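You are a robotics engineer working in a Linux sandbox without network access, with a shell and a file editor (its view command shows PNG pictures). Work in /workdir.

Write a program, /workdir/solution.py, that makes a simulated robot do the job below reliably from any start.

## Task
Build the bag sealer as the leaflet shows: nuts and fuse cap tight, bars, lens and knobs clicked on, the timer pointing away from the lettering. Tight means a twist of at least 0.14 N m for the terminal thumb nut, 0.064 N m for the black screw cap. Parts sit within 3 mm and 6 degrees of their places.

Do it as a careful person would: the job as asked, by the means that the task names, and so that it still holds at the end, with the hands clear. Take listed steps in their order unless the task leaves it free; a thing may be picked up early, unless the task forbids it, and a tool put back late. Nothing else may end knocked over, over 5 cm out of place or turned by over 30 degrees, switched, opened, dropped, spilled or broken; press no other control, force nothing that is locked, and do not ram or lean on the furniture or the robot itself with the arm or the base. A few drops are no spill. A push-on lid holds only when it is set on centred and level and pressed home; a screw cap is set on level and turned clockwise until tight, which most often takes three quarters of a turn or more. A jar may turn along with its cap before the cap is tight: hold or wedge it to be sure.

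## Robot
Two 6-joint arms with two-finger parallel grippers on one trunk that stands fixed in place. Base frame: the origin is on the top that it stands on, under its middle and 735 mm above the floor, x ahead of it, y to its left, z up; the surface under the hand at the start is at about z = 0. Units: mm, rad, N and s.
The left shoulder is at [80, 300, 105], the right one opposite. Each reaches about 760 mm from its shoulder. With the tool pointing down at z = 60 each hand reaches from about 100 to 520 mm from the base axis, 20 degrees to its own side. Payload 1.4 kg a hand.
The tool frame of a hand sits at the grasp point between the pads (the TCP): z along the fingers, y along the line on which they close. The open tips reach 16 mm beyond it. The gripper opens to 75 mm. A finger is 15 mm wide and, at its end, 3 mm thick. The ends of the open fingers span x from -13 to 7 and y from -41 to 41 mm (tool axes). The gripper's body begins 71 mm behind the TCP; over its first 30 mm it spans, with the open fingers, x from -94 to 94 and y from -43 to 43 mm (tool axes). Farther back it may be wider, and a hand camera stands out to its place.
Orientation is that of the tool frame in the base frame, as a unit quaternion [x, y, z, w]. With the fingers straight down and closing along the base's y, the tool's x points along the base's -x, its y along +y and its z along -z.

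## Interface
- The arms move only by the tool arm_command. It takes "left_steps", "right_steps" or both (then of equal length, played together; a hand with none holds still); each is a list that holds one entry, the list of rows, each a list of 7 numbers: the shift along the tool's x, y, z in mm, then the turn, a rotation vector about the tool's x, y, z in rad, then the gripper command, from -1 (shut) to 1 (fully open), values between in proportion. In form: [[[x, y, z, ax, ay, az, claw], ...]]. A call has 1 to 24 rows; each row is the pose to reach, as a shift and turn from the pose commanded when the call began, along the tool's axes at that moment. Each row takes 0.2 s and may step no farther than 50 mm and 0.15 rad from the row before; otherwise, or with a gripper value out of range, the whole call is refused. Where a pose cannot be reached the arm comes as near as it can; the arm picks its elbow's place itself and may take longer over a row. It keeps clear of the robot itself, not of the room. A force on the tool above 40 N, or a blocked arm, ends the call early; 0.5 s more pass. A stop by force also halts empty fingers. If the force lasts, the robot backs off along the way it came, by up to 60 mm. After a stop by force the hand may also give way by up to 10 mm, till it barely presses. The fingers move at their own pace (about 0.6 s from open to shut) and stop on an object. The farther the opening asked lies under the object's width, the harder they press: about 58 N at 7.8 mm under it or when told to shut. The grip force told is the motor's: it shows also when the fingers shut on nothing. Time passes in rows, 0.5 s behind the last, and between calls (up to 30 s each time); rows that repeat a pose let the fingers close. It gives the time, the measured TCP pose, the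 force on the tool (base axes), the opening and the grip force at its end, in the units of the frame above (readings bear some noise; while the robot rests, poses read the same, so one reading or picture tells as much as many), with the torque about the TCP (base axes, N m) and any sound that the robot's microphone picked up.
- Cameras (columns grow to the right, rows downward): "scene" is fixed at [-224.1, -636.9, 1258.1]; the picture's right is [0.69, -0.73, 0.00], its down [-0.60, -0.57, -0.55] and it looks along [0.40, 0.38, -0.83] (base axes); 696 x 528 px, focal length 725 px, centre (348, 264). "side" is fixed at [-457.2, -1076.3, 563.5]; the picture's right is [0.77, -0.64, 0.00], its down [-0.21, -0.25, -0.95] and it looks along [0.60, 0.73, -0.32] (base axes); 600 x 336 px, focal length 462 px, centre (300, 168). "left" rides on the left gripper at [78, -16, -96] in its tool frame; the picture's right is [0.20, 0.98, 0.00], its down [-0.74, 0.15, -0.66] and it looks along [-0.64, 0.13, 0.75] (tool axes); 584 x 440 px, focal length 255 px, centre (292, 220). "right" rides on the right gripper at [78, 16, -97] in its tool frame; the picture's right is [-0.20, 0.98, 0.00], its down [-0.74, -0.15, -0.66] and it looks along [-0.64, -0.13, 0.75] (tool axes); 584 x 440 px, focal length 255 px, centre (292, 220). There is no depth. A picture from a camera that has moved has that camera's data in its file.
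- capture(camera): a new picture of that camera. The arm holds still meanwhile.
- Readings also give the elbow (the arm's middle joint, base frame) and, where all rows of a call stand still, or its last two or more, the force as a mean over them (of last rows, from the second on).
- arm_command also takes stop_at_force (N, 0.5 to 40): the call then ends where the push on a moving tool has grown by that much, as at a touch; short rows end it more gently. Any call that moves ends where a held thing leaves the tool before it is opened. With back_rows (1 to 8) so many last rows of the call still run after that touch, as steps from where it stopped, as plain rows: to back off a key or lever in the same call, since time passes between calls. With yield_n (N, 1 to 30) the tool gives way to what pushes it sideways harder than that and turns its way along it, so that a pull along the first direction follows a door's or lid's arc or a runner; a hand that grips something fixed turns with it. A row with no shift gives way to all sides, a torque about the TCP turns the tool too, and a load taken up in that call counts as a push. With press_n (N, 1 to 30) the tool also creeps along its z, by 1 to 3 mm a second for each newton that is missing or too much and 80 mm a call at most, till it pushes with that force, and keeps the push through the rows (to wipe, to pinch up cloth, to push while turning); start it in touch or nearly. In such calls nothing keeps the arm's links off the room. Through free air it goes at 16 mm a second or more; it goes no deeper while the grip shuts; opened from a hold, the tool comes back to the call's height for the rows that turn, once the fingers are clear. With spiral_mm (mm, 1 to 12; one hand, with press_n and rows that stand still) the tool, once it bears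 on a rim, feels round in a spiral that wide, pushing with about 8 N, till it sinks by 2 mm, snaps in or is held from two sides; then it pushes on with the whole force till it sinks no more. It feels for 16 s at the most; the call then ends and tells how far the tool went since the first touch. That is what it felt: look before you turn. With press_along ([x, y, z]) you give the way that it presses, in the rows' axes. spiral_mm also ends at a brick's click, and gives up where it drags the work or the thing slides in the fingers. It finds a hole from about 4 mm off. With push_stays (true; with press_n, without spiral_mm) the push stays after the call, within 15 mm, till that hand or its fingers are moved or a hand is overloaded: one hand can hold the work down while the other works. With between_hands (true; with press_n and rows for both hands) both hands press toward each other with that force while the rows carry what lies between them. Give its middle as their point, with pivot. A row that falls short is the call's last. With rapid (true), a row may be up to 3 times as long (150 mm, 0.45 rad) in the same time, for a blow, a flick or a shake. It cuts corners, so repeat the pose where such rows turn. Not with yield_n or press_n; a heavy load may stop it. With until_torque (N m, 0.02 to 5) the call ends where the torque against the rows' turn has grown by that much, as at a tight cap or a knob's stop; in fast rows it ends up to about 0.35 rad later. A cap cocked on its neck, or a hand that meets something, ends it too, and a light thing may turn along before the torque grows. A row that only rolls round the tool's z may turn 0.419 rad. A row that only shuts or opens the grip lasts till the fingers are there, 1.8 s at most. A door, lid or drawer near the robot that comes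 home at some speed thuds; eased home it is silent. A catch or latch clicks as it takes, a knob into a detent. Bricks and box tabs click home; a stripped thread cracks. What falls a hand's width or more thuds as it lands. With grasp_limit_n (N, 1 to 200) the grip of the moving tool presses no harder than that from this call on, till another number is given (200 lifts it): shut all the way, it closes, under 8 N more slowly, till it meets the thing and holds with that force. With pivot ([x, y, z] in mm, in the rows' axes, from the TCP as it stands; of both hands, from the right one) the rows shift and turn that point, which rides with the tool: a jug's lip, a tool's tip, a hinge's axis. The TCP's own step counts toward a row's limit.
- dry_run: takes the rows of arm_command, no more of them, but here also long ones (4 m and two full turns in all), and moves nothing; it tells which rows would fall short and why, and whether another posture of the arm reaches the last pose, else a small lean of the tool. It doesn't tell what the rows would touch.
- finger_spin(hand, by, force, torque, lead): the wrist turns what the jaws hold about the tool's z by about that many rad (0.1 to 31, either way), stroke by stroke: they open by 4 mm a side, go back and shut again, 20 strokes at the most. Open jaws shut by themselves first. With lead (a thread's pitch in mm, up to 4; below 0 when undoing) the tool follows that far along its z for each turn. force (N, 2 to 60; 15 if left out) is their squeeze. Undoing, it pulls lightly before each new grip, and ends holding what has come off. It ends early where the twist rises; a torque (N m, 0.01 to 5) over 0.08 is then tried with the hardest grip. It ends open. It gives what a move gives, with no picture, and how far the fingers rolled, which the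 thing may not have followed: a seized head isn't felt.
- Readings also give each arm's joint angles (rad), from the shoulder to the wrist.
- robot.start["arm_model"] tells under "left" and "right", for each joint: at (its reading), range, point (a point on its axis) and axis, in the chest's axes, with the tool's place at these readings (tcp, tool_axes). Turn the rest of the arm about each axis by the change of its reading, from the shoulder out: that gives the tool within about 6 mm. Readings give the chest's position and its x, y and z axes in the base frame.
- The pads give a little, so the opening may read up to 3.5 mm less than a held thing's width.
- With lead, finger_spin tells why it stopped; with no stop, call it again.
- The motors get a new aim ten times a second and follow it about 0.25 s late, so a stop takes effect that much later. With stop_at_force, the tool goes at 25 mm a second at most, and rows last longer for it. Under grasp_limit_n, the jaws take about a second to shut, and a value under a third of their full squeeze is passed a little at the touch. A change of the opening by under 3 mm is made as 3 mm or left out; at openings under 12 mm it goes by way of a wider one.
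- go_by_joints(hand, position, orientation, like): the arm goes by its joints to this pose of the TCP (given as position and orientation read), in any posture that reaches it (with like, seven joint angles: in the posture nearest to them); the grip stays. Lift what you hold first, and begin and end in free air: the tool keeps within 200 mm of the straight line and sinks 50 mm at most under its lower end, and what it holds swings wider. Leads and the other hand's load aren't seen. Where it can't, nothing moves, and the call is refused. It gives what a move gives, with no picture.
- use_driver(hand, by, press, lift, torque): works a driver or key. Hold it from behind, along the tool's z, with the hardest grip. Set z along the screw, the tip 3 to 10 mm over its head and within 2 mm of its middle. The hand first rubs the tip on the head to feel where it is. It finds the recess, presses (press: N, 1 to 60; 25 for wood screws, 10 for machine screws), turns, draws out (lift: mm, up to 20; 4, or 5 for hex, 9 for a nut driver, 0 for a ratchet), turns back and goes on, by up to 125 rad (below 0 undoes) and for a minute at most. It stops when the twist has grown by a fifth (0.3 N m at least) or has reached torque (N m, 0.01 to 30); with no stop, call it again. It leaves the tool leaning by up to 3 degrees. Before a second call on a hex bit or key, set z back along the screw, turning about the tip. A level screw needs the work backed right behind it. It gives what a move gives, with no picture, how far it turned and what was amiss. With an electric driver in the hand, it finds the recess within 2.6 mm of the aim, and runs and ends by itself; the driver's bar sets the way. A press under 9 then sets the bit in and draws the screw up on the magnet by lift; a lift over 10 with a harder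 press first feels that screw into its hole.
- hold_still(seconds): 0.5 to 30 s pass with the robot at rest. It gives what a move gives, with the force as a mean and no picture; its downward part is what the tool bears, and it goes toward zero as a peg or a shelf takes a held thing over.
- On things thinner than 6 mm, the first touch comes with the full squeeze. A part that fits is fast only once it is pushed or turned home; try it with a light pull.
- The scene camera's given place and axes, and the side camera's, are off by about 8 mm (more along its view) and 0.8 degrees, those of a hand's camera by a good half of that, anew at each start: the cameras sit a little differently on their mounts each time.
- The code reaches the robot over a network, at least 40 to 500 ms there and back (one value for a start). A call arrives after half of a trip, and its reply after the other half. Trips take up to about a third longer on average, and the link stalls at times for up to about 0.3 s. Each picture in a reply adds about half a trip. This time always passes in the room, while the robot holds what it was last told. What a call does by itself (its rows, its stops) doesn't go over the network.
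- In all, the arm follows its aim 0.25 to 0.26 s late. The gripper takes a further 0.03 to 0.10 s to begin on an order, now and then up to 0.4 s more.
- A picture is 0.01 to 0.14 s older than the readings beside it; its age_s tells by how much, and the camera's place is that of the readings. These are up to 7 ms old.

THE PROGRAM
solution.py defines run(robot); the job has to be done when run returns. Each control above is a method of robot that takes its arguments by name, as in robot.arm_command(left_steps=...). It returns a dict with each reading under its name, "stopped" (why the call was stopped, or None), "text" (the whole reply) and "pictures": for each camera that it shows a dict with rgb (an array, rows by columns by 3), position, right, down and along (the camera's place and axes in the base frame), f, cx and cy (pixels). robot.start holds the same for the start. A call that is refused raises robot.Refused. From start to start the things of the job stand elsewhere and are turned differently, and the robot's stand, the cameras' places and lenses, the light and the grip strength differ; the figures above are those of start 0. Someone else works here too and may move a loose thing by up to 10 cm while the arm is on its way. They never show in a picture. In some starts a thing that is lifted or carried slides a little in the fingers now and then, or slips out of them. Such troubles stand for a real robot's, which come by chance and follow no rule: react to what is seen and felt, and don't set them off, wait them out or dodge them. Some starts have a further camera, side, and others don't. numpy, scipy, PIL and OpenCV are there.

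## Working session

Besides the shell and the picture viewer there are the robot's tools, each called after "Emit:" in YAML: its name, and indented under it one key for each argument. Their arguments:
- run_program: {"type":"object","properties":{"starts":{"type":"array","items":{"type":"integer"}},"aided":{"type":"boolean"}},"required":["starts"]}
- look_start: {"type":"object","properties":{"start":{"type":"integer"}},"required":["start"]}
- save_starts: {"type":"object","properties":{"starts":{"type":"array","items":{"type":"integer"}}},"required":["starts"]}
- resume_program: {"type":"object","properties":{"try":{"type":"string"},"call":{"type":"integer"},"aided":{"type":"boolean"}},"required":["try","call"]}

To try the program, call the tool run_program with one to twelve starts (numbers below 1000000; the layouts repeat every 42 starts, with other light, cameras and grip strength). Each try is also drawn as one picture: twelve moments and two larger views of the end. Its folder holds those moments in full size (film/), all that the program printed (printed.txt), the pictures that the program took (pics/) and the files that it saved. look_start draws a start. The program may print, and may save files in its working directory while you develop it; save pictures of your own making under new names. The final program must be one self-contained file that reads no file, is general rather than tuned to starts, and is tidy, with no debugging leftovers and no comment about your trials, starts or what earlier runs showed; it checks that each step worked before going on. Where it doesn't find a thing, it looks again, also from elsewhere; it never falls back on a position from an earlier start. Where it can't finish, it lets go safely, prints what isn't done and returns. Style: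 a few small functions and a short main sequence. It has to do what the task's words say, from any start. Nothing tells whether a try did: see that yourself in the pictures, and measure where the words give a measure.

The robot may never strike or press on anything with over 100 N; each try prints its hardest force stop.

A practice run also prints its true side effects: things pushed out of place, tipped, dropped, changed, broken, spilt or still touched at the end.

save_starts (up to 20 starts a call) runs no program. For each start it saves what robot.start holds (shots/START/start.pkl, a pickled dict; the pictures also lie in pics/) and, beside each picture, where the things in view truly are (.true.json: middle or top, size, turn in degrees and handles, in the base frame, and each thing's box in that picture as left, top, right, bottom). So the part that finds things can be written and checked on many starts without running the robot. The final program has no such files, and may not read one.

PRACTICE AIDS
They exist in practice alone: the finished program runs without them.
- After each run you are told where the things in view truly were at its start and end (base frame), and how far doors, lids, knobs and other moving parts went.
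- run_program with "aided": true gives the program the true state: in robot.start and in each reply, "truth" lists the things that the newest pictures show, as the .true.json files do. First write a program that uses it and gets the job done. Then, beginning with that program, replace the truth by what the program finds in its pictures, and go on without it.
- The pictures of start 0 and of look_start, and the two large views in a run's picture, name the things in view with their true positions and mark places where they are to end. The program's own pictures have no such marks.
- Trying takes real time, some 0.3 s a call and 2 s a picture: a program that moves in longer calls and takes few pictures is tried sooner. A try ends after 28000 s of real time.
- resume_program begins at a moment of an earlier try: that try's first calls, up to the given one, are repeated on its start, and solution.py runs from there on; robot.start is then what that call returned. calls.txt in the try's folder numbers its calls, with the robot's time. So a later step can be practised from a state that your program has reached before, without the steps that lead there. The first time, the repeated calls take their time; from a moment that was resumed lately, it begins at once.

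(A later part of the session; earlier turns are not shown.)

```bash
cd /workdir && cat src/f_arm.py src/g_plan.py
```

```text
# ---------------------------------------------------------------- one arm

# by how many mrad each motor trails: on its own, and more for each 300 mm at which its joint bears the wrist
FRICTION = np.array([[7.5, -3.85, 2, 8.4, 13, 13], [0, 21.1, 15.2, 34, 0, 0]])
SAG = np.array([[0, 1, -2.5, 0, 0, 0], [0, -3.5, 0, 0, 0, 0]])
STIFFNESS = np.array([80, 80, 80, 10, 10, 10]) * 1000
UP = np.array([0, -1.0, 0, 0, 0, 0])


class Trouble(Exception):
    """A step did not work."""


class Arm:
    """An arm and its camera. Poses are true ones, except for read and aim, which are those of the motors."""

    def __init__(self, robot, side):
        self.robot, self.side, self.flaws = robot, side, FLAW_MEAN
        self.chain = Chain(robot.start["arm_model"][side], np.array(robot.start["chest position"]))
        self.claw, self.extra, self.sounds, self.refused = 1.0, np.zeros((2, 2, 6)), "", []
        self.note(robot.start)
        self.aim = self.read
        self.given = self.mount = inv(self.read) @ camera_pose(robot.start["pictures"][side])
        self.gain, self.offset = np.ones(3), np.eye(4)
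        self.other = self.load = self.grip = self.source = self.hold = self.taken = None

    def note(self, reply):
        side = self.side
        self.q = np.array(reply[side + "_joint angles"])[JOINTS]
        self.read = pose(reply[side + "_position"], Rotation.from_quat(reply[side + "_orientation"]).as_rotvec())
        self.gap, self.reply = reply[side + "_finger_gap"], reply
        self.sounds += str(reply.get("heard", ""))
        heard(self)

    def flaw(self, q):
        return moved(np.eye(4), flaw_slopes(self.chain, q) @ self.flaws)

    @property
    def lag(self):
        return np.linalg.lstsq(self.chain.jacobian(self.q), twist(inv(self.read) @ self.aim), rcond=None)[0]

    @property
    def geared(self):
        """The reading, less the play of the gears toward the side that each motor pulls to."""
        return moved(self.read, -self.chain.jacobian(self.q) @ (PLAY * np.tanh(self.lag / 0.004)))

    @property
    def tool(self):
        return self.offset @ self.geared @ self.flaw(self.q)

    @property
    def held(self):
        return self.tool @ self.hold

    @property
    def holds(self):
        return abs(self.gap - self.grip.width + 1) < 2.8

    @property
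    def clicked(self):
        return "snap" in self.sounds or "click" in self.sounds

    def solve(self, poses):
        """The joint readings that truly bring the tool to these poses, and the room that the joints have left."""
        q, room = self.chain.solve(poses)
        for _ in range(2):
            q, room = self.chain.solve(inv(self.offset) @ poses @ inv(self.flaw(q)))
        return q, room

    def joints(self, tool):
        return self.solve(tool)[0][0]

    def forward(self, q):
        return self.offset @ self.chain.forward(q) @ self.flaw(q)

    def lead(self, q, way):
        """How far ahead the motors must aim for the joints to move this way against their friction."""
        _, axes, points = self.chain.links(q)
        lever = abs((np.cross(Z, points[..., 4:5, :] - points) * axes).sum(-1)) / 300
        return (way * np.maximum(FRICTION[0] + FRICTION[1] * lever, 7.5) + abs(way) * (SAG[0] + SAG[1] * lever)) / 1000

    def send(self, aims, **options):
        """Plays the aims as rows."""
        for first in range(0, len(aims), 24):
            rows = [[*map(float, twist(inv(self.aim) @ aim)), self.claw] for aim in aims[first:first + 24]]
            self.note(self.robot.arm_command(**{self.side + "_steps": [rows]}, **options))
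            self.aim = aims[first:first + 24][-1]
            if self.reply["stopped"] or "out of reach" in self.reply["text"]:
                short, self.aim, why = twist(inv(self.read) @ self.aim), self.read, self.reply["stopped"]
                self.anchor()
                if why or norm(short[:3]) > 25 or norm(short[3:]) > 0.2:
                    raise Trouble(f"the {self.side} arm was stopped: {why or 'out of reach'}")

    def reaches(self, tool, gap):
        """Asks the robot whether the hand can come to a pose, and a little nearer to the arms' feet, without meeting it."""
        spare = at(*4 * unit((self.chain.points[0] * [1, np.sign(self.chain.points[0, 1] * tool[1, 3]), 0] - tool[:3, 3])))
        path = [*np.linspace(self.q, self.raised(tool, 40), 8)[1:], self.joints(tool), self.joints(spare @ tool)]
        rows = [[*map(float, twist(inv(self.aim) @ T)), min(1.0, 2 * gap / 75 - 1)] for T in self.chain.forward(np.array(path))]
        text = self.robot.dry_run(**{self.side + "_steps": [rows]})["text"]
        if f"{len(rows)} (" in text:
            self.refused.append(tool)
            log('    refused',text[:110])
        return f"{len(rows)} (" not in text

    def play(self, path, **options):
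        """Aims at these joint angles in turn, with rows put in between where a step is too long for one."""
        rows = [self.chain.solve(self.aim)[0][0]]
        for goal in path:
            step = twist(inv(self.chain.forward(rows[-1])) @ self.chain.forward(goal))
            rows += list(np.linspace(rows[-1], goal, int(max(norm(step[:3]) / 40, norm(step[3:]) / 0.145)) + 2)[1:])
        self.send(self.chain.forward(np.array(rows[1:])), **options)

    def follow(self, path, pace=30.0):
        """Goes through the joint angles of a path, easing in and out, at pace mm a row at most."""
        for goal in path:
            start = self.chain.solve(self.aim)[0][0]
            between = self.chain.forward(np.linspace(start, goal, 21))
            steps = np.array([twist(inv(a) @ b) for a, b in zip(between, between[1:])])
            rows = int(25 * max(norm(steps[:, :3], axis=1).max() / pace, norm(steps[:, 3:], axis=1).max() / 0.14)) + 1
            share = np.arange(1, rows + 1) / rows
            share -= 0.22 * np.sin(2 * np.pi * share) / (2 * np.pi)
            self.play(start + np.outer(share, goal - start))

    def trace(self, path):
        """Runs through joint angles that lie close together, leading each joint past its friction."""
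        self.play(path + self.lead(path, np.tanh(np.gradient(path, axis=0) / 0.003)))

    def open(self, gap):
        self.claw = min(1.0, 2 * gap / 75 - 1)
        self.send([self.aim])

    def shut(self, force):
        self.claw = -1.0
        self.send([self.aim], grasp_limit_n=force)

    def raised(self, tool, height):
        """The joint angles that lift a pose: straight up where the arm can, else by the shoulder."""
        q, room = self.solve(np.array([at(0, 0, height) @ tool, tool]))
        return q[0] if room[0] > 0.06 else self.swung(tool, height)

    def swung(self, tool, height):
        return self.joints(tool) + UP * height / norm(tool[:2, 3] - self.chain.points[0, :2])

    def creep(self, goal, pace=5.0):
        """Goes a short way to these joint angles, leading each joint past its friction."""
        change = goal - self.chain.solve(self.geared)[0][0]
        change *= abs(change) > 0.002
        rows = int(max(norm(self.chain.jacobian(self.q)[:3] @ change) / pace, abs(change).max() / 0.05)) + 1
        start = self.chain.solve(self.read)[0][0]
        ramp = start + np.outer(np.r_[1:rows + 1, rows] / rows, change)
        self.play(np.vstack([ramp + self.lead(ramp, np.sign(change)), start + change]))
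        crept(self,start,change)

    def strain(self, force, torque=(0, 0, 0)):
        """How far beyond their places the motors must aim for the fingertips to exert a force and a torque."""
        force, torque = np.array([force, torque]) @ self.tool[:3, :3]
        return self.chain.jacobian(self.q).T @ np.r_[force, torque + np.cross(8 * Z, force)] / STIFFNESS

    def bear(self, strains):
        self.play(self.chain.solve(self.read)[0] + strains)

    def anchor(self):
        """Makes sure that the motors aim where they are thought to, which a stop or a press leaves in doubt."""
        with contextlib.suppress(self.robot.Refused):
            self.note(self.robot.go_by_joints(hand=self.side, position=self.aim[:3, 3].tolist(),
                                              orientation=Rotation.from_matrix(self.aim[:3, :3]).as_quat().tolist()))

    def settle(self, goal, points, tolerance, frame=np.eye(4)):
        """Brings points that ride with the tool to where they are at the goal: roughly, then with the wrist across the frame's z."""
        self.extra[0] = 0
        for _ in range(10):
            tool, J = self.tool, self.chain.jacobian(self.q)
            miss, error = (place(goal, points) - place(tool, points)) @ frame[:3, :3], twist(inv(tool) @ goal)
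            across = norm(miss[:, :2], axis=1).max()
            if across > 3.5 or abs(miss[:, 2]).max() > 2.2 or norm(error[3:]) > 0.035:
                change = np.linalg.lstsq(J, error, rcond=None)[0]
                self.nudge(change * (abs(change) > 0.003))
            elif across > tolerance:
                moves = (J[:3, 3:].T[:, None] + np.cross(J[3:, 3:].T[:, None], points)) @ tool[:3, :3].T @ frame[:3, :2]
                change = np.linalg.lstsq(np.vstack([moves.reshape(3, -1).T, np.diag([10, 10, 20])]),
                                         np.r_[miss[:, :2].ravel(), 0, 0, 0], rcond=None)[0]
                self.nudge(np.r_[0, 0, 0, change * (abs(change) > 0.0008)])
            else:
                break
        log('    settled',_,'%.1f'%across,miss[:,2],'extra',(self.extra*1000).reshape(4,6).round().astype(int).tolist() if _>7 else '')

    def nudge(self, change):
        """Turns the joints a little: by leading them past their friction, or for the least steps by a short kick."""
        J, before, way, lag = self.chain.jacobian(self.q), self.geared, np.sign(change), self.lag
        small = abs(change) < 0.006
        kind = small.astype(int), (change > 0).astype(int), range(6)
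        lead = self.lead(self.q, way) * (1 + small) + way * self.extra[kind]
        rest = np.where((change == 0) & (abs(lag) < 0.005), lag, change)
        self.bear(np.array([rest + lead + 1.5 * small * change, *[rest + ~small * lead] * 2, rest, rest]))
        short = way * (change - np.linalg.lstsq(J, twist(inv(before) @ self.geared), rcond=None)[0])
        self.extra[kind] += np.clip(np.where(small, 1.2, 0.5) * short, -0.004, 0.004)

    def look(self):
        picture = self.robot.capture(camera=self.side)["pictures"][self.side]
        view = View(picture, self.gain, self.tool @ self.mount, [(fingers(self.gap, 0.7), inv(self.mount))])
        view.arm, view.read, view.slopes = self, self.geared, flaw_slopes(self.chain, self.q)
        return view


def camera_pose(picture):
    axes = np.transpose([picture[name] for name in ("right", "down", "along")])
    return pose(picture["position"], Rotation.from_matrix(axes).as_rotvec())


# ---------------------------------------------------------------- the parts, how each may be held, and where it goes

class Thing:
    def __init__(self, name, shape, T=None, outline=None):
        self.name, self.shape, self.T, self.outline = name, shape, T, outline or shape


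@dataclass
class Grip:
    """A point of a part between the pads, the hand's pose on the part, and the part's width there."""
    contact: np.ndarray
    tool: np.ndarray
    width: float
    cost: float
    final: bool


RESTS = {"insulator": (0, 90), "strip": (0,), "bar": (0, 98), "spring": (0, 90), "fuse": (0, 90), "lever": (0,), "pin": (90,), "knob": (0, 120, 180)}
RIMS = {"cap": 9.5, "lens": 6.4, "timer": 7}
TILTS = np.arange(-180, 180, 7.5)
TO_CAMERA = unit(np.array([78, 0, -105]))


class Part(Thing):
    """
    seat: its place on its base. depth: how far above that it first meets the base. stop: how far above it the
    sliding ends. turns: its symmetry about z. holds: (x, z, width) of the places to grip it by; those with a
    turn of the hand added serve only to lay it down anew. push: the most force that it takes to get it home.
    twist: the torque that makes it tight.
    """

    def __init__(self, name, base, seat, depth, stop, turns, holds, squeeze, push=0, twist=0.0):
        super().__init__(name, SHAPES[name], outline=Shape(SHAPES[name].solids[:1]) if name == "pin" else None)
        self.base, self.seat, self.depth, self.stop = base, seat, depth, stop
        self.squeeze, self.push, self.clicks, self.twist = squeeze, push, push > 20, twist
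        self.points = self.shape.sample(5)
        self.middle = (self.shape.points.min(0) + self.shape.points.max(0)) / 2
        self.tip, self.loose = self.shape.points[:, 2].min(), stop * bool(twist)
        self.round = np.ptp(self.shape.points[:, 0]) < 90
        self.symmetries = turn(Z, np.arange(turns) * 360 / turns)
        self.rests = RESTS.get(name, (0, 90, 180))
        self.perches = {"lever": (13, 0), "strip": (9, 0)}.get(name, (0,))
        self.steady, self.done, self.sure = False, False, 0.33 if name == "fuse" else 0.45
        self.grips = []
        spins = [0] if turns > 1 else range(0, 360, 15 if self.round else 180)
        for (x, z, width, *spare), spin, inset in itertools.product(holds, spins, (7, 11, 13)):
            tools = at(x, 0, z) @ turn(Z, spin) @ (*spare, np.eye(4))[0] @ turn(Y, TILTS + 180) @ at(1, 0, -inset)
            blind = (abs(tools[:, 2, :3] @ TO_CAMERA) < 0.45) * (name in RIMS)
            costs = 0.06 * abs(x - holds[0][0]) + 0.3 * (inset > 7) + 1.2 * (inset > 11) + 1.25 * len(spare) + 8 * blind
            self.grips += [Grip(np.array([x, 0, z]), tool, width, cost, not spare) for tool, cost in zip(tools, costs)]

    @property
    def goal(self):
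        return self.base.T @ self.seat

    def shun(self, failed):
        """Makes a grip that has failed, and those like it, less welcome."""
        for grip in self.grips:
            grip.cost += 2.5 * (angle(grip.tool[:3, 2], failed.tool[:3, 2]) < 10)

    def ends(self, z):
        """The points at this height that have to be in place: one for a round part, else two."""
        return np.array([(0, 0, z)] if self.round else [(-60, 0, z), (60, 0, z)])


def parts(body):
    """The parts in the leaflet's order."""
    along = lambda z, width, *xs: [(x, z, width) for x in xs]
    lever = Part("lever", body, HINGE @ turn(Y, -9.5), 25, 0, 1, along(3.5, 25.4, 60, 40, 85), 58)
    return [Part("insulator", body, SEAL, 6.4, 0, 2, along(10.5, 14, 0, -22, 22), 45),
            Part("strip", body, SEAL @ at(0, 0, 15.7), 16.5, 8, 2, along(0.8, 6, 0, -25, 25), 15),
            *(Part("nut", body, SEAL @ at(82 * k, 0, 19.3), 12.9, 6, 24, [(0, 10, 20.7)], 50, twist=0.14) for k in SIDES),
            Part("cover", body, SEAL, 16.8, 0, 2, along(13.5, 19, 0, -20, 20), 15),
            *(Part("bar", body, SEAL @ at(0, 18.8 * k, 1.4), 9.8, 5, 2, [(0, 25, 9.4), (0, 23, 25.4, turn(Z, 90))], 58, 38) for k in (1, -1)),
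            Part("spring", body, SPRING_PEG, 17.7, 0, 24, [(0, 31, 17)], 15),
            Part("fuse", body, HOLDER, 19.2, 4, 24, [(0, 27, 6)], 15),
            Part("timer", body, DIAL @ at(0, 0, 1.8), 10.8, 5, 1, [(0, 11, 28)], 58, 38),
            Part("lens", body, LAMP, 8.8, 3.5, 24, [(0, 7.5, 15.5)], 40, 38),
            Part("cap", body, HOLDER @ at(0, 0, 5.2), 27, 6, 24, [(0, 20, 23), (0, 15, 29.7, ACROSS)], 35, twist=0.064),
            lever,
            Part("pin", body, HINGE @ at(0, -19.6) @ ACROSS, 45.3, 0, 24, [(0, 11, 17.4), (0, -12, 5.4, turn(Z, 0))], 58, 10),
            Part("knob", lever, at(262, 0, 10.5), 12, 6, 24, [(0, 26, 39)], 58, 38)]


# ---------------------------------------------------------------- free room

BULK = Shape([*(box((-94, 94), (y, y + 21.5), (-101, -71), BLACK) for y in (-43, 0, 21.5)), box((-94, 100), (-55, 55), (-130, -101), BLACK),
              lathe([(30, -225), (62, -190), (62, -145)], BLACK, at(-44), 8)]).sample(14)
HAND = KDTree(np.vstack([BULK[(BULK[:, 0] < 10) & (abs(BULK[:, 1]) < 44)], fingers(40).sample(14), [(78, 16, -96), (78, -16, -96)]]))


@functools.cache
def finger_points(gap):
    return fingers(gap).sample(3.5)


class Ground:
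    """The heights of the things on the table, in cells of 1 mm."""
    corner, size = np.array([-150, -750]), np.array([950, 1550])

    def __init__(self, things):
        self.grown = {0: np.zeros(self.size, np.float32)}
        for thing in things:
            for solid in thing.shape.solids:
                ends = place(thing.T, solid.points)[:, :2] - self.corner
                (x0, y0), (x1, y1) = np.clip([ends.min(0) - 1, ends.max(0) + 2], 0, self.size).astype(int)
                a, b, c, d = np.float32(solid.planes @ inv(thing.T) @ at(*self.corner)).T[..., None, None]
                x, y = np.ogrid[x0:x1, y0:y1]
                level = -(a * np.float32(x) + b * np.float32(y) + d) / np.where(abs(c) < 1e-4, 1e-4, c)
                upper = c.ravel() > -1e-4
                top, cells = level[upper].min(0), self.grown[0][x0:x1, y0:y1]
                np.maximum(cells, np.where(top >= level[~upper].max(0), top, 0), out=cells)

    def heights(self, points, margin):
        """The height of all that lies within the margin of each point."""
        if margin not in self.grown:
            self.grown[margin] = cv2.dilate(self.grown[0], np.ones((2 * margin + 1,) * 2, np.uint8))
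        cells = np.clip(points[..., :2] - self.corner + 0.5, 0, self.size - 1).astype(int)
        return self.grown[margin][cells[..., 0], cells[..., 1]]

    def gap(self, points, margin):
        return (points[..., 2] - self.heights(points, margin)).min(-1)

    def clearance(self, tools, gap, margin, load=np.zeros((0, 3))):
        """By how much the hand and its load keep the margin at each of the poses."""
        points, bulk = np.vstack([finger_points(round(gap)), load]), max(margin, 7)
        return np.minimum(self.gap(place(tools, points), margin) - margin, self.gap(place(tools, BULK), bulk) - bulk)

    def opening(self, tool, width):
        """The widest useful opening of the fingers round something this wide."""
        return next((width + extra for extra in (16, 12, 9) if self.clearance(tool, width + extra, 2) > -1), width + 6)


# ---------------------------------------------------------------- choosing grips and ways

PARKED, ASIDE = (25, 300, 175, 9, 0), (65, 260, 175, 7, 0)


def posture(arm, outward, radius, height, pitch, roll):
    """Joint angles for a hand that is swung outward from straight ahead, mirrored for the right arm."""
    k = 1 if arm.side == "left" else -1
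    T = at(*arm.chain.points[0, :2]) @ turn(Z, outward * k) @ at(radius, 0, height) @ turn(Y, -pitch) @ turn(Z, roll * k) @ DOWN
    return arm.chain.solve(T)[0][0]


def crowding(arm, q, tools):
    """A cost that rises steeply as the hand comes near the foot or the upper arm of an arm in this posture."""
    foot, shoulder, elbow = arm.chain.links(q)[2].swapaxes(0, 1)[:3]
    points = np.stack([foot - 35 * Z, foot, *np.linspace(shoulder, elbow, 8)], 1)
    distances = HAND.query(place(inv(tools), points), distance_upper_bound=150)[0]
    return np.minimum(([82, 82] + [72] * 8) / distances, 2).max(1) ** 8


def effort(arm, tools, ground, width, push=0):
    """How awkward each pose is for a hand that opens round something this wide, and pushes down; endless where it cannot."""
    lean = np.degrees(np.arccos(np.clip(-tools[..., 2, 2], -1, 1)))
    cost = (lean / 30) ** 2 + (tools[..., 2, 1] / 0.25) ** 2
    good = (lean < 62) & (abs(tools[..., 2, 1]) < 0.6)
    for refused in arm.refused:
        good &= norm((tools - refused) * [1, 1, 1, 0.015], axis=(-2, -1)) > 0.22
    if good.any():
        q, room = arm.chain.solve(tools[good] @ inv(arm.flaw(arm.chain.zero)))
        if push:
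            strain = -push * (tools[good][:, 2:3, :3] @ arm.chain.jacobian(q)[:, :3])[:, 0] / STIFFNESS
            room = np.minimum(room, arm.chain.solve(arm.chain.forward(q + strain))[1] + 0.06)
            cost[good] += (norm(strain[:, 3:], axis=1) / 0.2) ** 4
        cost[good] += (0.25 / np.maximum(room, 0.01)) ** 2
        good[good] = room > 0.09
    if good.any():
        cost[good] += crowding(arm, q[room > 0.09], tools[good]) + crowding(arm.other, posture(arm.other, *ASIDE)[None], tools[good])
        tight = np.minimum(ground.clearance(tools[good], width, 1), ground.clearance(tools[good], width + 6, 1))
        cost[good] += 1.5 * (ground.clearance(tools[good], width + 12, 3) < -1) + 0.7 * (tight < 1.5) + (tight < 0) * (8 - 4 * tight)
        good[good] = tight > -3
    return np.where(good, cost, np.inf)


def options(arms, part, ground, *places):
    """For each arm and grip: which of the part's symmetric poses suits best at all of the places (pose, push), and its cost."""
    tools = part.symmetries @ np.array([grip.tool for grip in part.grips])[:, None]
    widths, cost = np.array([grip.width for grip in part.grips]), np.zeros((2, *tools.shape[:2]))
    for (k, arm), (T, push), width in itertools.product(enumerate(arms), places, set(widths)):
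        cost[k, widths == width] += effort(arm, T @ tools[widths == width], ground, width, push) / len(places)
    return places[0][0] @ part.symmetries[cost.argmin(2)], cost.min(2) + [grip.cost for grip in part.grips]


def resting_places(cell, part, ground):
    """Poses in which a part may be laid down for a new grip, on free and level spots all over the table."""
    tilts = [tilt for tilt in part.rests if tilt < 100 and (part.name, tilt) != ("fuse", 0)]
    yaws = lambda tilt: range(0, 360, 30) if tilt or len(part.symmetries) == 1 else range(0, 180, 180 if part.round else 30)
    ways = [turn(Z, yaw) @ turn(X, tilt) @ pose(-part.middle) for tilt in tilts for yaw in yaws(tilt)]
    shifts = np.array(sorted(itertools.product(range(-48, 49, 12), range(-72, 73, 24), [0]), key=norm))
    for way, x, y in itertools.product(ways, (190, 290, 390), (-330, -160, 0, 160, 330)):
        spots, points = shifts + [x, y, 0], place(way, part.points)
        under, level = spots[:, None] + points * [1.3, 1.3, 0], cell.level(spots)
        free = (cell.level(under) == level[:, None]).all(1) & (ground.heights(under, 10).max(1) < level + 2)
        free &= ((level < DECK) | (way[2, 2] > 0.9)) & (norm(abs(spots) - cell.arms[0].chain.points[0], axis=1) > 175)
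        for k in np.flatnonzero(free)[:1]:
            yield at(*spots[k, :2], level[k] - points[:, 2].min()) @ way


def plan(cell, part):
    """The first move on the cheapest way to the seat: arm, grip, the part's pose as taken and as put, and whether that is the seat."""
    ground = cell.ground(part)
    starts, taking = options(cell.arms, part, ground, (part.T, 0))
    home = (part.goal, 28) if part.clicks else (part.goal @ at(0, 0, part.stop), 0)
    ends, seating = options(cell.arms, part, ground, home, (part.goal @ at(0, 0, part.depth + 3), 0))
    onward = seating = seating + np.where([grip.final for grip in part.grips], 0, np.inf)
    spots = [options(cell.arms, part, ground, (T, 0)) for T in resting_places(cell, part, ground)] if (taking + seating).min() > taking.min() + 6 else []
    if spots:
        poses, costs = map(np.array, zip(*spots))
        slants = np.arange(-5, 6) if part.name == "bar" else np.arange(-3, 4)
        putting = np.array([np.roll(costs.reshape(len(spots), 2, -1, len(TILTS)), -k, 3).reshape(costs.shape) + 3.4 * abs(k / slants[-1]) ** 3 for k in slants])
        for _ in range(3):
            via = putting + 4 + (costs + onward).min((1, 2))[:, None, None]
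            onward = np.minimum(seating, via.min((0, 1)))
    k, g = np.unravel_index((taking + onward).argmin(), taking.shape)
    log('plan',part.name,cell.arms[k].side,'take %.1f on %.1f direct %.1f'%(taking[k,g],onward[k,g],(taking+seating).min()),'spots',len(spots),'contact',part.grips[g].contact,'tilt',TILTS[g%len(TILTS)],'inset %.0f'%(inv(part.grips[g].tool)@np.r_[part.grips[g].contact,1])[2])
    if not np.isfinite(taking + onward)[k, g]:
        raise Trouble(f"no hand can get the {part.name} to its place")
    if seating[k, g] <= onward[k, g]:
        return cell.arms[k], part.grips[g], starts[k, g], part.goal @ inv(home[0]) @ ends[k, g], True
    slant, spot = np.unravel_index(via[:, :, k, g].argmin(), via.shape[:2])
    other = g - g % len(TILTS) + (g + slants[slant]) % len(TILTS)
    return cell.arms[k], part.grips[g], starts[k, g], poses[spot, k, other] @ part.grips[other].tool @ inv(part.grips[g].tool), False


def checked_plan(cell, part):
    """The best move whose poses the robot says that it can reach."""
    for _ in range(80):
        arm, grip, start, end, final = chosen = plan(cell, part)
        for T in (start, end, end @ at(0, 0, part.depth + 3))[:2 + final]:
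            cell.make_way(arm, T @ grip.tool)
            if not arm.reaches(T @ grip.tool, grip.width + 12):
                break
        else:
            return chosen
    raise Trouble(f"no hand can reach the {part.name}")


def best_stroke(cell, part):
    """The arm, and the longest clockwise run of its hand's poses round a part that is to be screwed down."""
    ground, runs = cell.ground(part), []
    for arm, grip in itertools.product(cell.arms, part.grips[:2 * len(TILTS)]):
        tools = part.goal @ turn(Z, -np.arange(0, 720, 7.5)) @ grip.tool
        cost = np.tile(effort(arm, tools[:48], ground, grip.width + 6), 2)
        for good, run in itertools.groupby(range(96), key=lambda k: cost[k] < 6):
            run = list(run)[:24]
            if good:
                runs.append((len(run) - 3 * (cost[run].mean() + 5 * grip.cost), arm, grip, tools[run]))
    if not runs or len(max(runs, key=lambda run: run[0])[3]) < 4:
        raise Trouble(f"no hand can turn the {part.name}")
    return max(runs, key=lambda run: run[0])[1:]
```

```bash
cd /workdir && cat src/h_cell.py src/i_find.py
```

```text
# ---------------------------------------------------------------- the work cell

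SURVEY = [(0, 340, 175, 9, 0), (0, 430, 150, 13, 0), (25, 430, 150, 13, 0), (40, 340, 175, 9, 0), (15, 340, 175, 9, 0),
          (35, 230, 175, 5, 0), (30, 180, 165, 3, 100), (-10, 230, 175, 5, 0), (-30, 180, 165, 3, -100), (-55, 230, 175, 5, 0),
          (-70, 330, 175, 9, 0), (-45, 340, 175, 9, 0), (-30, 430, 150, 13, 0), (-15, 340, 175, 9, 0)]


class Cell:
    """The two arms and all that is known to be on the table."""

    def __init__(self, robot):
        self.arms = [Arm(robot, side) for side in ("left", "right")]
        self.arms[0].other, self.arms[1].other = self.arms[::-1]
        self.body, self.rest = Thing("body", body_shape()), Thing("rest", REST)
        self.parts = parts(self.body)
        self.trays = [Thing("tray", tray_shape(colour), outline=tray_outline(colour)) for colour in (BLUE, GREY)]
        self.obstacles = [Thing("mast", Shape([rod(55, 0, 110, BLACK, at(30, -20))]), np.eye(4))]
        self.views, self.surveys, self.known = [], 0, False

    def things(self, *but):
        return [thing for thing in (self.body, *self.trays, self.rest, *self.parts) if thing.T is not None and thing not in but]

    def scenery(self, *but):
        return [(thing.shape, thing.T) for thing in self.things(*but)]

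    def ground(self, *but):
        return Ground(self.things(*but) + self.obstacles)

    def level(self, points):
        """The height of the table, the tray or the body's deck under each point."""
        within = lambda thing, *half: (abs(place(inv(thing.T), points)[..., :2]) < half).all(-1)
        return np.maximum(DECK * within(self.body, 175, 55), 6 * (within(self.trays[0], 103, 118) | within(self.trays[1], 103, 118)))

    def survey(self):
        """Looks over the table with each hand, each time from other places, and finds each camera's colour cast and place."""
        ground, shift, self.views = self.ground(), [8 * np.sin(2 * self.surveys), 0, 0, 0, 0], []
        self.surveys += 1
        for arm in self.arms:
            arm.anchor()
            self.travel(arm, posture(arm, *PARKED))
            arm.open(75)
        for arm in self.arms:
            views = []
            for stop in SURVEY:
                choices = posture(arm, *np.add(stop, shift)) + np.outer(np.arange(0, 0.6, 0.05), UP)
                self.travel(arm, choices[np.argmax(ground.clearance(arm.forward(choices), 75, 20) > 0)], ground)
                views.append(arm.look())
            self.travel(arm, posture(arm, *PARKED), ground)
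            gain = TABLE / np.median([tone for view in views for tone in table_tone(view.rgb)], 0)
            arm.gain = arm.gain * gain
            for view in views:
                view.rgb *= gain
                view.T, view.near = arm.given, []
            arm.mount = inv(fit(fingers(75), np.eye(4), doubt((2.5, 2.9, 6), 0.4, arm.given), views[::4]).T) @ arm.given
            for view in views:
                view.near = [(fingers(75, 0.7), inv(arm.mount))]
            self.views += views
        self.place_views()

    def place_views(self):
        for view in self.views:
            view.tool = moved(view.read, view.slopes @ view.arm.flaws)
            view.T = view.tool @ view.arm.mount

    def calibrate(self, marks, blurs):
        """Finds the flaws of both arms together with the places of some large things."""
        cov = block_diag(*[np.diag(FLAW_SIZE ** 2)] * 2, *[doubt((15, 15, 0.01), (0.001, 0.001, 4))] * len(marks))
        slots = np.split(np.eye(len(cov)), np.cumsum([len(FLAW_SIZE)] * 2 + [6] * len(marks))[:-1])
        for blur in blurs:
            sights = []
            for view, (mark, slot) in itertools.product(self.views, zip(marks, slots[2:])):
                if view.pixels(place(mark.T, mark.outline.points))[1].mean() > 0.2:
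                    frame = inv(mark.T) @ view.tool
                    H = slot - adjoint(frame) @ view.slopes @ slots[self.arms.index(view.arm)]
                    sights.append(Sight(view, mark.outline, mark.T, [(m.outline, m.T) for m in marks if m is not mark], H, doubt(0.5, 0.2, frame)))
            found = align(sights, cov, 400, blur, sum((FLAW_MEAN - arm.flaws) @ slot for arm, slot in zip(self.arms, slots)))
            for arm, slot in zip(self.arms, slots):
                arm.flaws = arm.flaws + slot @ found.step
            for mark, slot in zip(marks, slots[2:]):
                mark.T = moved(mark.T, slot @ found.step)
            self.place_views()
        log('calibrated', found.support)

    def travel(self, arm, goal, ground=None):
        """Goes to these joint angles, with the shoulder raised on the way as far as the things on the table ask."""
        ground, start = ground or self.ground(), arm.chain.solve(arm.aim)[0][0]
        load = place(arm.hold, arm.load.points) if arm.load else np.zeros((0, 3))
        arm.offset = np.eye(4)
        for margin, lifts in itertools.product((16, 6), sorted(itertools.product((0, 0.1, 0.2, 0.35, 0.5, 0.7), repeat=2), key=sum)):
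            path = np.array([start, goal]) + np.outer(lifts, UP)
            if ground.clearance(arm.forward(np.linspace(*path, 40)), arm.gap, margin, load).min() > 0:
                return arm.follow([q for q, lift in zip(path, lifts) if lift] + [goal], 30 if arm.load else 45)
        raise Trouble(f"the {arm.side} arm has no free way")

    def make_way(self, arm, tool):
        """Parks the other hand out of this one's way to a pose."""
        aside, parked = (posture(arm.other, *spot) for spot in (ASIDE, PARKED))
        choices = [aside] if abs(tool[1, 3] - arm.other.chain.points[0, 1]) < 170 else [aside, parked]
        if abs(choices - arm.other.q).max(1).min() > 0.1:
            self.travel(arm.other, choices[-1])

    def approach(self, arm, tool, least):
        """Goes to where the hand is safely above a pose, and gives that height."""
        self.make_way(arm, tool)
        ground, load = self.ground(), place(arm.hold, arm.load.points) if arm.load else np.zeros((0, 3))
        height = next((h for h in range(least, 140, 10) if ground.clearance(arm.forward(arm.raised(tool, h)), arm.gap, 10, load) > 4), 140)
        self.travel(arm, arm.raised(tool, height), ground)
        return height

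    def locate(self, arm):
        """Takes a picture and corrects the hand's pose by how the body shows in it."""
        view, body, tool = arm.look(), self.body, arm.tool
        others = self.scenery(body) + ([(arm.load.shape, arm.held)] if arm.load else [])
        fits = []
        for size in itertools.takewhile(lambda _: not fits or fits[0].support < 0.6, (1.5, 5)):
            fits.append(fit(body.shape, body.T, doubt(size, size / 3, inv(body.T) @ tool), [view], others, count=1500))
        found = fits[-1] if fits[-1].support > fits[0].support + 0.02 else fits[0]
        if found.support < 0.35:
            snap(view,[(body.shape,body.T)],'lost')
            raise Trouble("the body is not where it was")
        log('    locate',*('%.2f'%f.support for f in fits), twist(inv(tool) @ body.T @ inv(found.T) @ tool)*DEG)
        arm.offset = body.T @ inv(found.T) @ arm.offset
        view.T = arm.tool @ arm.mount
        return view

    def measure(self, arm, view):
        """Finds how the part sits in the fingers. The farther it seems to have slid in them, the better that has to show."""
        part, tool, pads = arm.load, arm.tool, pose(place(arm.taken, arm.grip.contact))
        if not arm.holds:
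            raise Trouble(f"the {part.name} is not well in the fingers")

        def refit(hold, mm=1, degrees=2, across=1.0):
            cov = doubt((mm, 0.2 * across, mm), (across, degrees, 0.7 * across), inv(hold) @ pads)
            found = fit(part.shape, tool @ hold, cov, [view], self.scenery())
            return found.support, inv(tool) @ found.T

        (best, hold), taken = refit(arm.taken), arm.taken
        log('    measure %.2f'%best, twist(inv(pads)@hold@inv(taken)@pads)*DEG)
        for swing, mm, degrees in ((0, 4, 10), (-5, 1, 2), (5, 1, 2))[:1 if part.round else 3]:
            support, slid = refit(refit(pads @ turn(Y, swing) @ inv(pads) @ taken, mm, degrees, 0.1)[1])
            slide = twist(inv(pads) @ slid @ inv(taken) @ pads)
            support -= 0.04 + 0.012 * norm(slide[:3]) + 0.2 * norm(slide[3:])
            if support > best:
                log('    SLID %.2f'%support, slide*DEG)
                best, hold, arm.taken = support, slid, slid
        arm.hold = inv(tool) @ pointed(part, tool @ hold, [view], 25)
        snap(view,[(part.shape,arm.held),(self.body.shape,self.body.T)],'m_'+part.name)


# ---------------------------------------------------------------- finding things

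# the order of the search, and the height at which each part shows best from above; 0: by its glitter, not its colour
SEEK_AT = {"lever": 30, "insulator": 13, "strip": 13, "cover": 13, "bar": 13, "knob": 30, "pin": 13, "timer": 13,
           "cap": 13, "lens": 13, "nut": 13, "spring": 0, "fuse": 0}
CELL = 2
GRID = np.dstack(np.mgrid[40:680:CELL, -600:640:CELL]).astype(np.float32)


def grown(mask, cells):
    return cv2.dilate(mask.astype(np.uint8), np.ones((2 * cells + 1,) * 2, np.uint8)) > 0


def mosaic(views, heights, things):
    """The table from above: the mean colour in which the views show each cell at its height."""
    points = np.dstack([GRID, heights + 0 * GRID[..., 0]])
    total, weights = np.zeros(points.shape, np.float32), np.zeros(points.shape[:2], np.float32)
    for view in views:
        uv, shown = view.pixels(points)
        hidden = np.zeros(shown[2::4, 2::4].shape, bool)
        hidden[shown[2::4, 2::4]] = view.cast(things, points[2::4, 2::4][shown[2::4, 2::4]])[0] < 0
        distance = norm(points - view.T[:3, 3], axis=2)
        weight = (shown & (distance < 520) & ~grown(hidden, 1).repeat(4, 0).repeat(4, 1)) * (300 / distance) ** 3
        total += weight[..., None] * view.colours(uv)
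        weights += weight
    return np.where(weights[..., None] > 0, total / (weights[..., None] + 1e-9), TABLE).astype(np.float32)


def stencil(shape, T):
    """The colours of a shape from above, round the origin; -1 beside it."""
    reach = (abs(place(T, shape.points)[:, :2]).max(0) / CELL).astype(int) + 5
    cells = np.dstack([*np.mgrid[-reach[0]:reach[0] + 1, -reach[1]:reach[1] + 1] * CELL, np.zeros(2 * reach + 1)])
    solid = shape.cast(place(inv(T), 1e4 * Z), place(inv(T), cells.reshape(-1, 3)))[1]
    return np.where(solid >= 0, shape.colours[solid], -1).reshape(cells.shape[:2])


def matches(shape, turns, evidence, count):
    """The places at which the evidence of each colour best fits the shape from above, each with the turns that suit it."""
    scores = []
    for T in turns:
        colours = stencil(shape, T)
        ring = grown(colours >= 0, 4) & ~grown(colours >= 0, 1)
        masks = [(colour, colours == colour) for colour in set(colours.flat) - {-1} if (colours == colour).sum() > 8]
        scores.append(np.mean([cv2.filter2D(evidence(colour), -1, mask / mask.sum() - ring / ring.sum()) for colour, mask in masks], 0))
    scores = np.array(scores)
    best = scores.max(0)
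    for _ in range(count):
        i, j = np.unravel_index(best.argmax(), best.shape)
        near = scores[:, max(i - 1, 0):i + 2, max(j - 1, 0):j + 2].max((1, 2))
        yield best[i, j], [at(*GRID[i, j]) @ turns[k] for k in np.argsort(-near) if near[k] >= 0.8 * near.max() or k == 0]
        best[norm(GRID - GRID[i, j], axis=2) < 20] = -1


def find_block(cell, thing, colour, length, width, height):
    """Puts a large thing where a rectangle of its colour shows, facing as it did."""
    evidence = likeness(mosaic(cell.views, height, [] if thing is cell.body else [(cell.body.shape, cell.body.T)]), colour)
    block = Shape([box((-length / 2, length / 2), (-width / 2, width / 2), (0, 1), colour)])
    score, (T, *_) = next(matches(block, turn(Z, np.arange(-180, 0, 3)), lambda _: evidence, 1))
    log(thing.name,'%.2f'%score,T[:2,3],'%.0f'%np.degrees(np.arctan2(T[1,0],T[0,0])))
    if score < 0.15:
        raise Trouble(f"the {thing.name} is not to be seen")
    thing.T = T if thing.T is None or T[:3, 0] @ thing.T[:3, 0] > 0 else T @ turn(Z, 180)


def find_furniture(cell):
    """Finds the body, the trays and the leaflet, and calibrates the arms on them."""
    body, bare = cell.body, not cell.parts[0].done
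    find_block(cell, body, TEAL, 350, 110, DECK)
    if bare:
        turn_right_way(cell, body, doubt(12, 3))
    cell.calibrate([body], (25, 6))
    for tray, colour in zip(cell.trays, (BLUE, GREY)):
        find_block(cell, tray, colour, 210, 240, 8)
    cell.calibrate([body, *cell.trays], (12, 4))
    if bare:
        for tray in cell.trays:
            turn_right_way(cell, tray, doubt(0.5, 0.1))
    scenery = cell.scenery(*cell.parts)
    evidence = likeness(mosaic(cell.views, 2, scenery), WHITE) * (GRID[..., 0] > cell.trays[1].T[0, 3] + 60)
    foot = Shape([box((0, 40), (-212, 212), (0, 1), WHITE)])
    T = next(matches(foot, turn(Z, np.arange(-20, 21, 4)), lambda _: evidence, 1))[1][0]
    found = fit(LEAFLET, T, doubt((12, 15, 0.01), (0.01, 0.5, 3)), facing(cell.views, T, scenery, 14), scenery, (0.5, 0.2), 200)
    log('leaflet %.2f'%found.support,T[:2,3],found.T[:2,3])
    cell.obstacles[1:] = [Thing("leaflet", LEAFLET, found.T)]


def turn_right_way(cell, thing, cov):
    views = facing(cell.views, at(0, 0, 110) @ thing.T, [], 6)
    fits = [fit(thing.shape, thing.T @ turn(Z, half), cov, views, slack=(0.5, 0.2) if cov[0, 0] < 1 else (5, 2), count=1500) for half in (0, 180)]
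    log('  way',thing.name,['%.3f'%f.support for f in fits])
    if fits[1].support > fits[0].support:
        thing.T = thing.T @ turn(Z, 180)


def facing(views, T, things, count):
    """The nearest views that show a place."""
    point = T[:3, 3] + 6 * Z
    views = [view for view in views if view.pixels(point)[1] and view.cast(things, point[None])[0][0] > -8]
    return sorted(views, key=lambda view: norm(view.T[:3, 3] - point))[:count]


def sparkle(view):
    """A view that shows how much fine detail there is at each pixel."""
    blue, view = np.log(view.rgb[..., 2:].repeat(3, 2) + 15), copy.copy(view)
    view.rgb = cv2.GaussianBlur(abs(blue - cv2.GaussianBlur(blue, (0, 0), 2)), (0, 0), 2)
    return view


def still_there(cell, part, views):
    """Whether the views show a part about where it was last seen."""
    views = [] if part.T is None else facing(views, part.T @ pose(part.middle), cell.scenery(part), 6)
    found = views and fit(part.shape, part.T, doubt(2, 3, pose(part.middle)), views, cell.scenery(part), (0.4, 0.15), 300)
    if found: log('    still',part.name,'%.2f'%found.support)
    part.T = found.T if found and found.support > part.sure else None
    return part.T is not None


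def seek(cell, wanted, views):
    """Finds these parts in the views. Those that don't show are left without a pose."""
    cells = np.dstack([GRID, GRID[..., 0]])
    level, body = cell.level(cells), [(thing.shape, thing.T) for thing in (cell.body, cell.obstacles[-1])]
    raised = Ground([cell.body]).heights(GRID, 4) > np.maximum(level + 1, DECK - 5)
    backdrops = {WOOD: 1, TEAL: level > 6, BLACK: (GRID[..., 0] < 128) & (abs(abs(GRID[..., 1]) - 300) < 112),
                 **{colour: Ground([tray]).heights(GRID, 12) > 0 for colour, tray in zip((BLUE, GREY), cell.trays)}}
    layer = functools.cache(lambda height: mosaic(views, np.maximum(level - 6, 0) + height, body))

    @functools.cache
    def evidence(height, colour):
        if not height:
            detail = mosaic([sparkle(view) for view in views], np.maximum(level - 6, 0) + 20, body)[..., 0]
            return np.float32(np.minimum(detail / 0.15, 1) * (detail < 1) * ~raised)
        plain = [where * likeness(layer(height), tone) for tone, where in backdrops.items()]
        return np.float32((1 - np.max(plain, 0)) * likeness(layer(height), colour) * ~raised)

    for part in sorted([part for part in wanted if not still_there(cell, part, views)], key=lambda part: list(SEEK_AT).index(part.name)):
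        free, best = cell.ground(cell.body, *cell.trays).heights(GRID, 4) == 0, part.sure
        if not SEEK_AT[part.name]:
            free = free * np.where(cell.ground().heights(GRID, 12) > level + 2, 0.35, 1)
        for score, poses in matches(part.outline, lying(part), lambda colour: evidence(SEEK_AT[part.name], colour) * np.float32(free), 6):
            found = best_pose(cell, part, poses, views)
            log('   ',part.name,'%.2f'%score,len(poses),'%.2f'%found.support,place(found.T,part.middle),'%.0f'%angle(found.T[:3,2],Z))
            if found.support > best:
                best, part.T = found.support, found.T
            if best > part.sure + 0.15:
                break
        if part.name == "lever" and cell.rest.T is None:
            cell.rest.T = part.T
    for part in wanted:
        if part.T is not None:
            settle_down(cell, part, facing(views, part.T @ pose(part.middle), cell.scenery(part), 6) or views[:1])


def lying(part):
    """The ways in which a part may lie, about the spot that shows best."""
    tilts = part.rests + (35,) * (part.name == "nut")
    spot, step = (9 * Z, 15) if part.name == "pin" else (part.middle, 30 if part.round else 6)
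    yaws = lambda tilt: range(0, 360 if tilt % 180 or part.name == "lever" else 1 if part.round else 180, step)
    return [turn(Z, yaw) @ turn(X, tilt) @ pose(-spot) for tilt in tilts for yaw in yaws(tilt)]


def best_pose(cell, part, poses, views):
    """Of some rough poses, the one that the pictures bear out best."""
    scenery, middle = cell.scenery(), pose(part.middle)
    level = cell.level(place(poses[0], part.middle)) + part.perches[0]
    poses = [at(0, 0, level - place(T, part.points)[:, 2].min()) @ T for T in poses[:26]]
    views = facing(views, poses[0] @ middle, scenery, 6)
    if not views:
        return Fit(None, 0.0, T=poses[0])
    cov = doubt((2.5, 2.5, 2) if part.round else (8, 2.5, 2.5), (10, 10, 0.01) if part.round else (4, 1.5, 4), middle)
    fits = [fit(part.shape, T, cov, views[:4], scenery, (0.4, 0.15), 80 if part.round else 200) for T in poses]
    fits = [fit(part.shape, f.T, cov / 2, views, scenery, (0.4, 0.15), 300) for f in sorted(fits, key=lambda f: -f.support)[:3]]
    for found in fits:
        sunk = cell.level(place(found.T, part.middle)) - place(found.T, part.points)[:, 2].min()
        found.support -= 0.03 * (max(sunk - 5, 0) + (abs(angle(found.T[:3, 2], Z) - part.rests[0]) > 20))
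    return max(fits, key=lambda found: found.support)


def settle_down(cell, part, views):
    """Tells which way a part points, and lays it exactly on what is under it unless it leans."""
    turn_round(part, views)
    T, centre = laid_flat(cell, part, part.T), place(part.T, part.middle)
    free, flat = (fit(part.shape, U, doubt(*size, inv(U) @ pose(centre)), views, cell.scenery(part), (1.0, 0.3), 300)
                  for U, size in ((part.T, (1, 1)), (T, ((2, 2, 0.01), (0.01, 0.01, 1)))))
    lean, shift = angle(T[2, :3], part.T[2, :3]), norm(place(T, part.middle) - centre)
    part.steady = shift < 6 and lean < 22 and flat.support > free.support - (0.2 if lean < 3 else 0.07 if part.name != "pin" else 0.02)
    log('      down',part.name,part.steady,'%.1f %.1f  %.2f %.2f'%(angle(T[2, :3], part.T[2, :3]),norm(T[:3, 3] - part.T[:3, 3]),free.support,flat.support))
    part.T = pointed(part, flat.T if part.steady else free.T, views)


def laid_flat(cell, part, T):
    """The nearest pose in which a part rests on what is under it."""
    side, centre = unit(T[2, :3] * [part.round, 1, 0] + 1e-6 * Y), place(T, part.middle)
    up = T[:3, :3] @ max((np.sin(tilt) * side + np.cos(tilt) * Z for tilt in rad(part.rests)), key=lambda up: up @ T[2, :3])
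    T = pose(centre, unit(np.cross(up, Z)) * rad(angle(up, Z))) @ pose(-centre) @ T
    over = place(T, part.shape.points)[:, 2].min() - cell.level(centre)
    return at(0, 0, min(np.subtract(part.perches, over), key=abs)) @ T


def shade(views, T, points, normal):
    """The mean log brightness of some points of a face, over the views that it faces."""
    points, normal = place(T, points), T[:3, :3] @ normal
    weights = np.array([max(0, unit(view.T[:3, 3] - points[0]) @ normal - 0.25) / norm(view.T[:3, 3] - points[0]) ** 2 for view in views])
    return weights @ [np.log(view.colours(view.pixels(points)[0][None])[..., 0].mean() + 5) for view in views] / (weights.sum() + 1e-7)


def pointed(part, T, views, span=180):
    """The pose turned so that the timer's pointer lies along the dark line on its top. Other parts have none."""
    if part.name != "timer":
        return T
    turns, scores = T @ turn(Z, np.arange(-span, span)), np.zeros(2 * span)
    points = place(turns, [(x, y, 18) for x in np.arange(-4, 4.1, 0.25) for y in np.arange(3, 11.1)])
    for view in views:
        light = np.log(view.colours(view.pixels(points)[0])[..., 0] + 5).reshape(-1, 33, 9)
        line = np.clip(np.minimum(light[:, :-16], light[:, 16:]) - light[:, 8:-8], 0, None) ** 0.5
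        scores += line.mean(2).max(1) * max(0, unit(view.T[:3, 3] - T[:3, 3]) @ T[:3, 2] - 0.2)
    return turns[sum(np.roll(scores, k) for k in range(-3, 4)).argmax()]


def turn_round(part, views):
    """Turns the pose of a part with a bore end over end if the dark middle shows at the other end. True if it does so."""
    if part.name not in RIMS:
        return False
    ring = RIMS[part.name] * turn(Z, np.arange(0, 360, 30))[:, :3, 0]
    poses = part.T, part.T @ pose(2 * part.middle) @ turn(X, 180)
    rims, middles = (np.array([shade(views, T, size * ring, -Z) for T in poses]) for size in (1, 0.35))
    dark = (rims - middles - 0.15) * (rims > 0)
    log('      bore',part.name,dark*100)
    part.T = poses[int(dark[1] > dark[0] + 0.05)]
    return part.T is poses[1]
```

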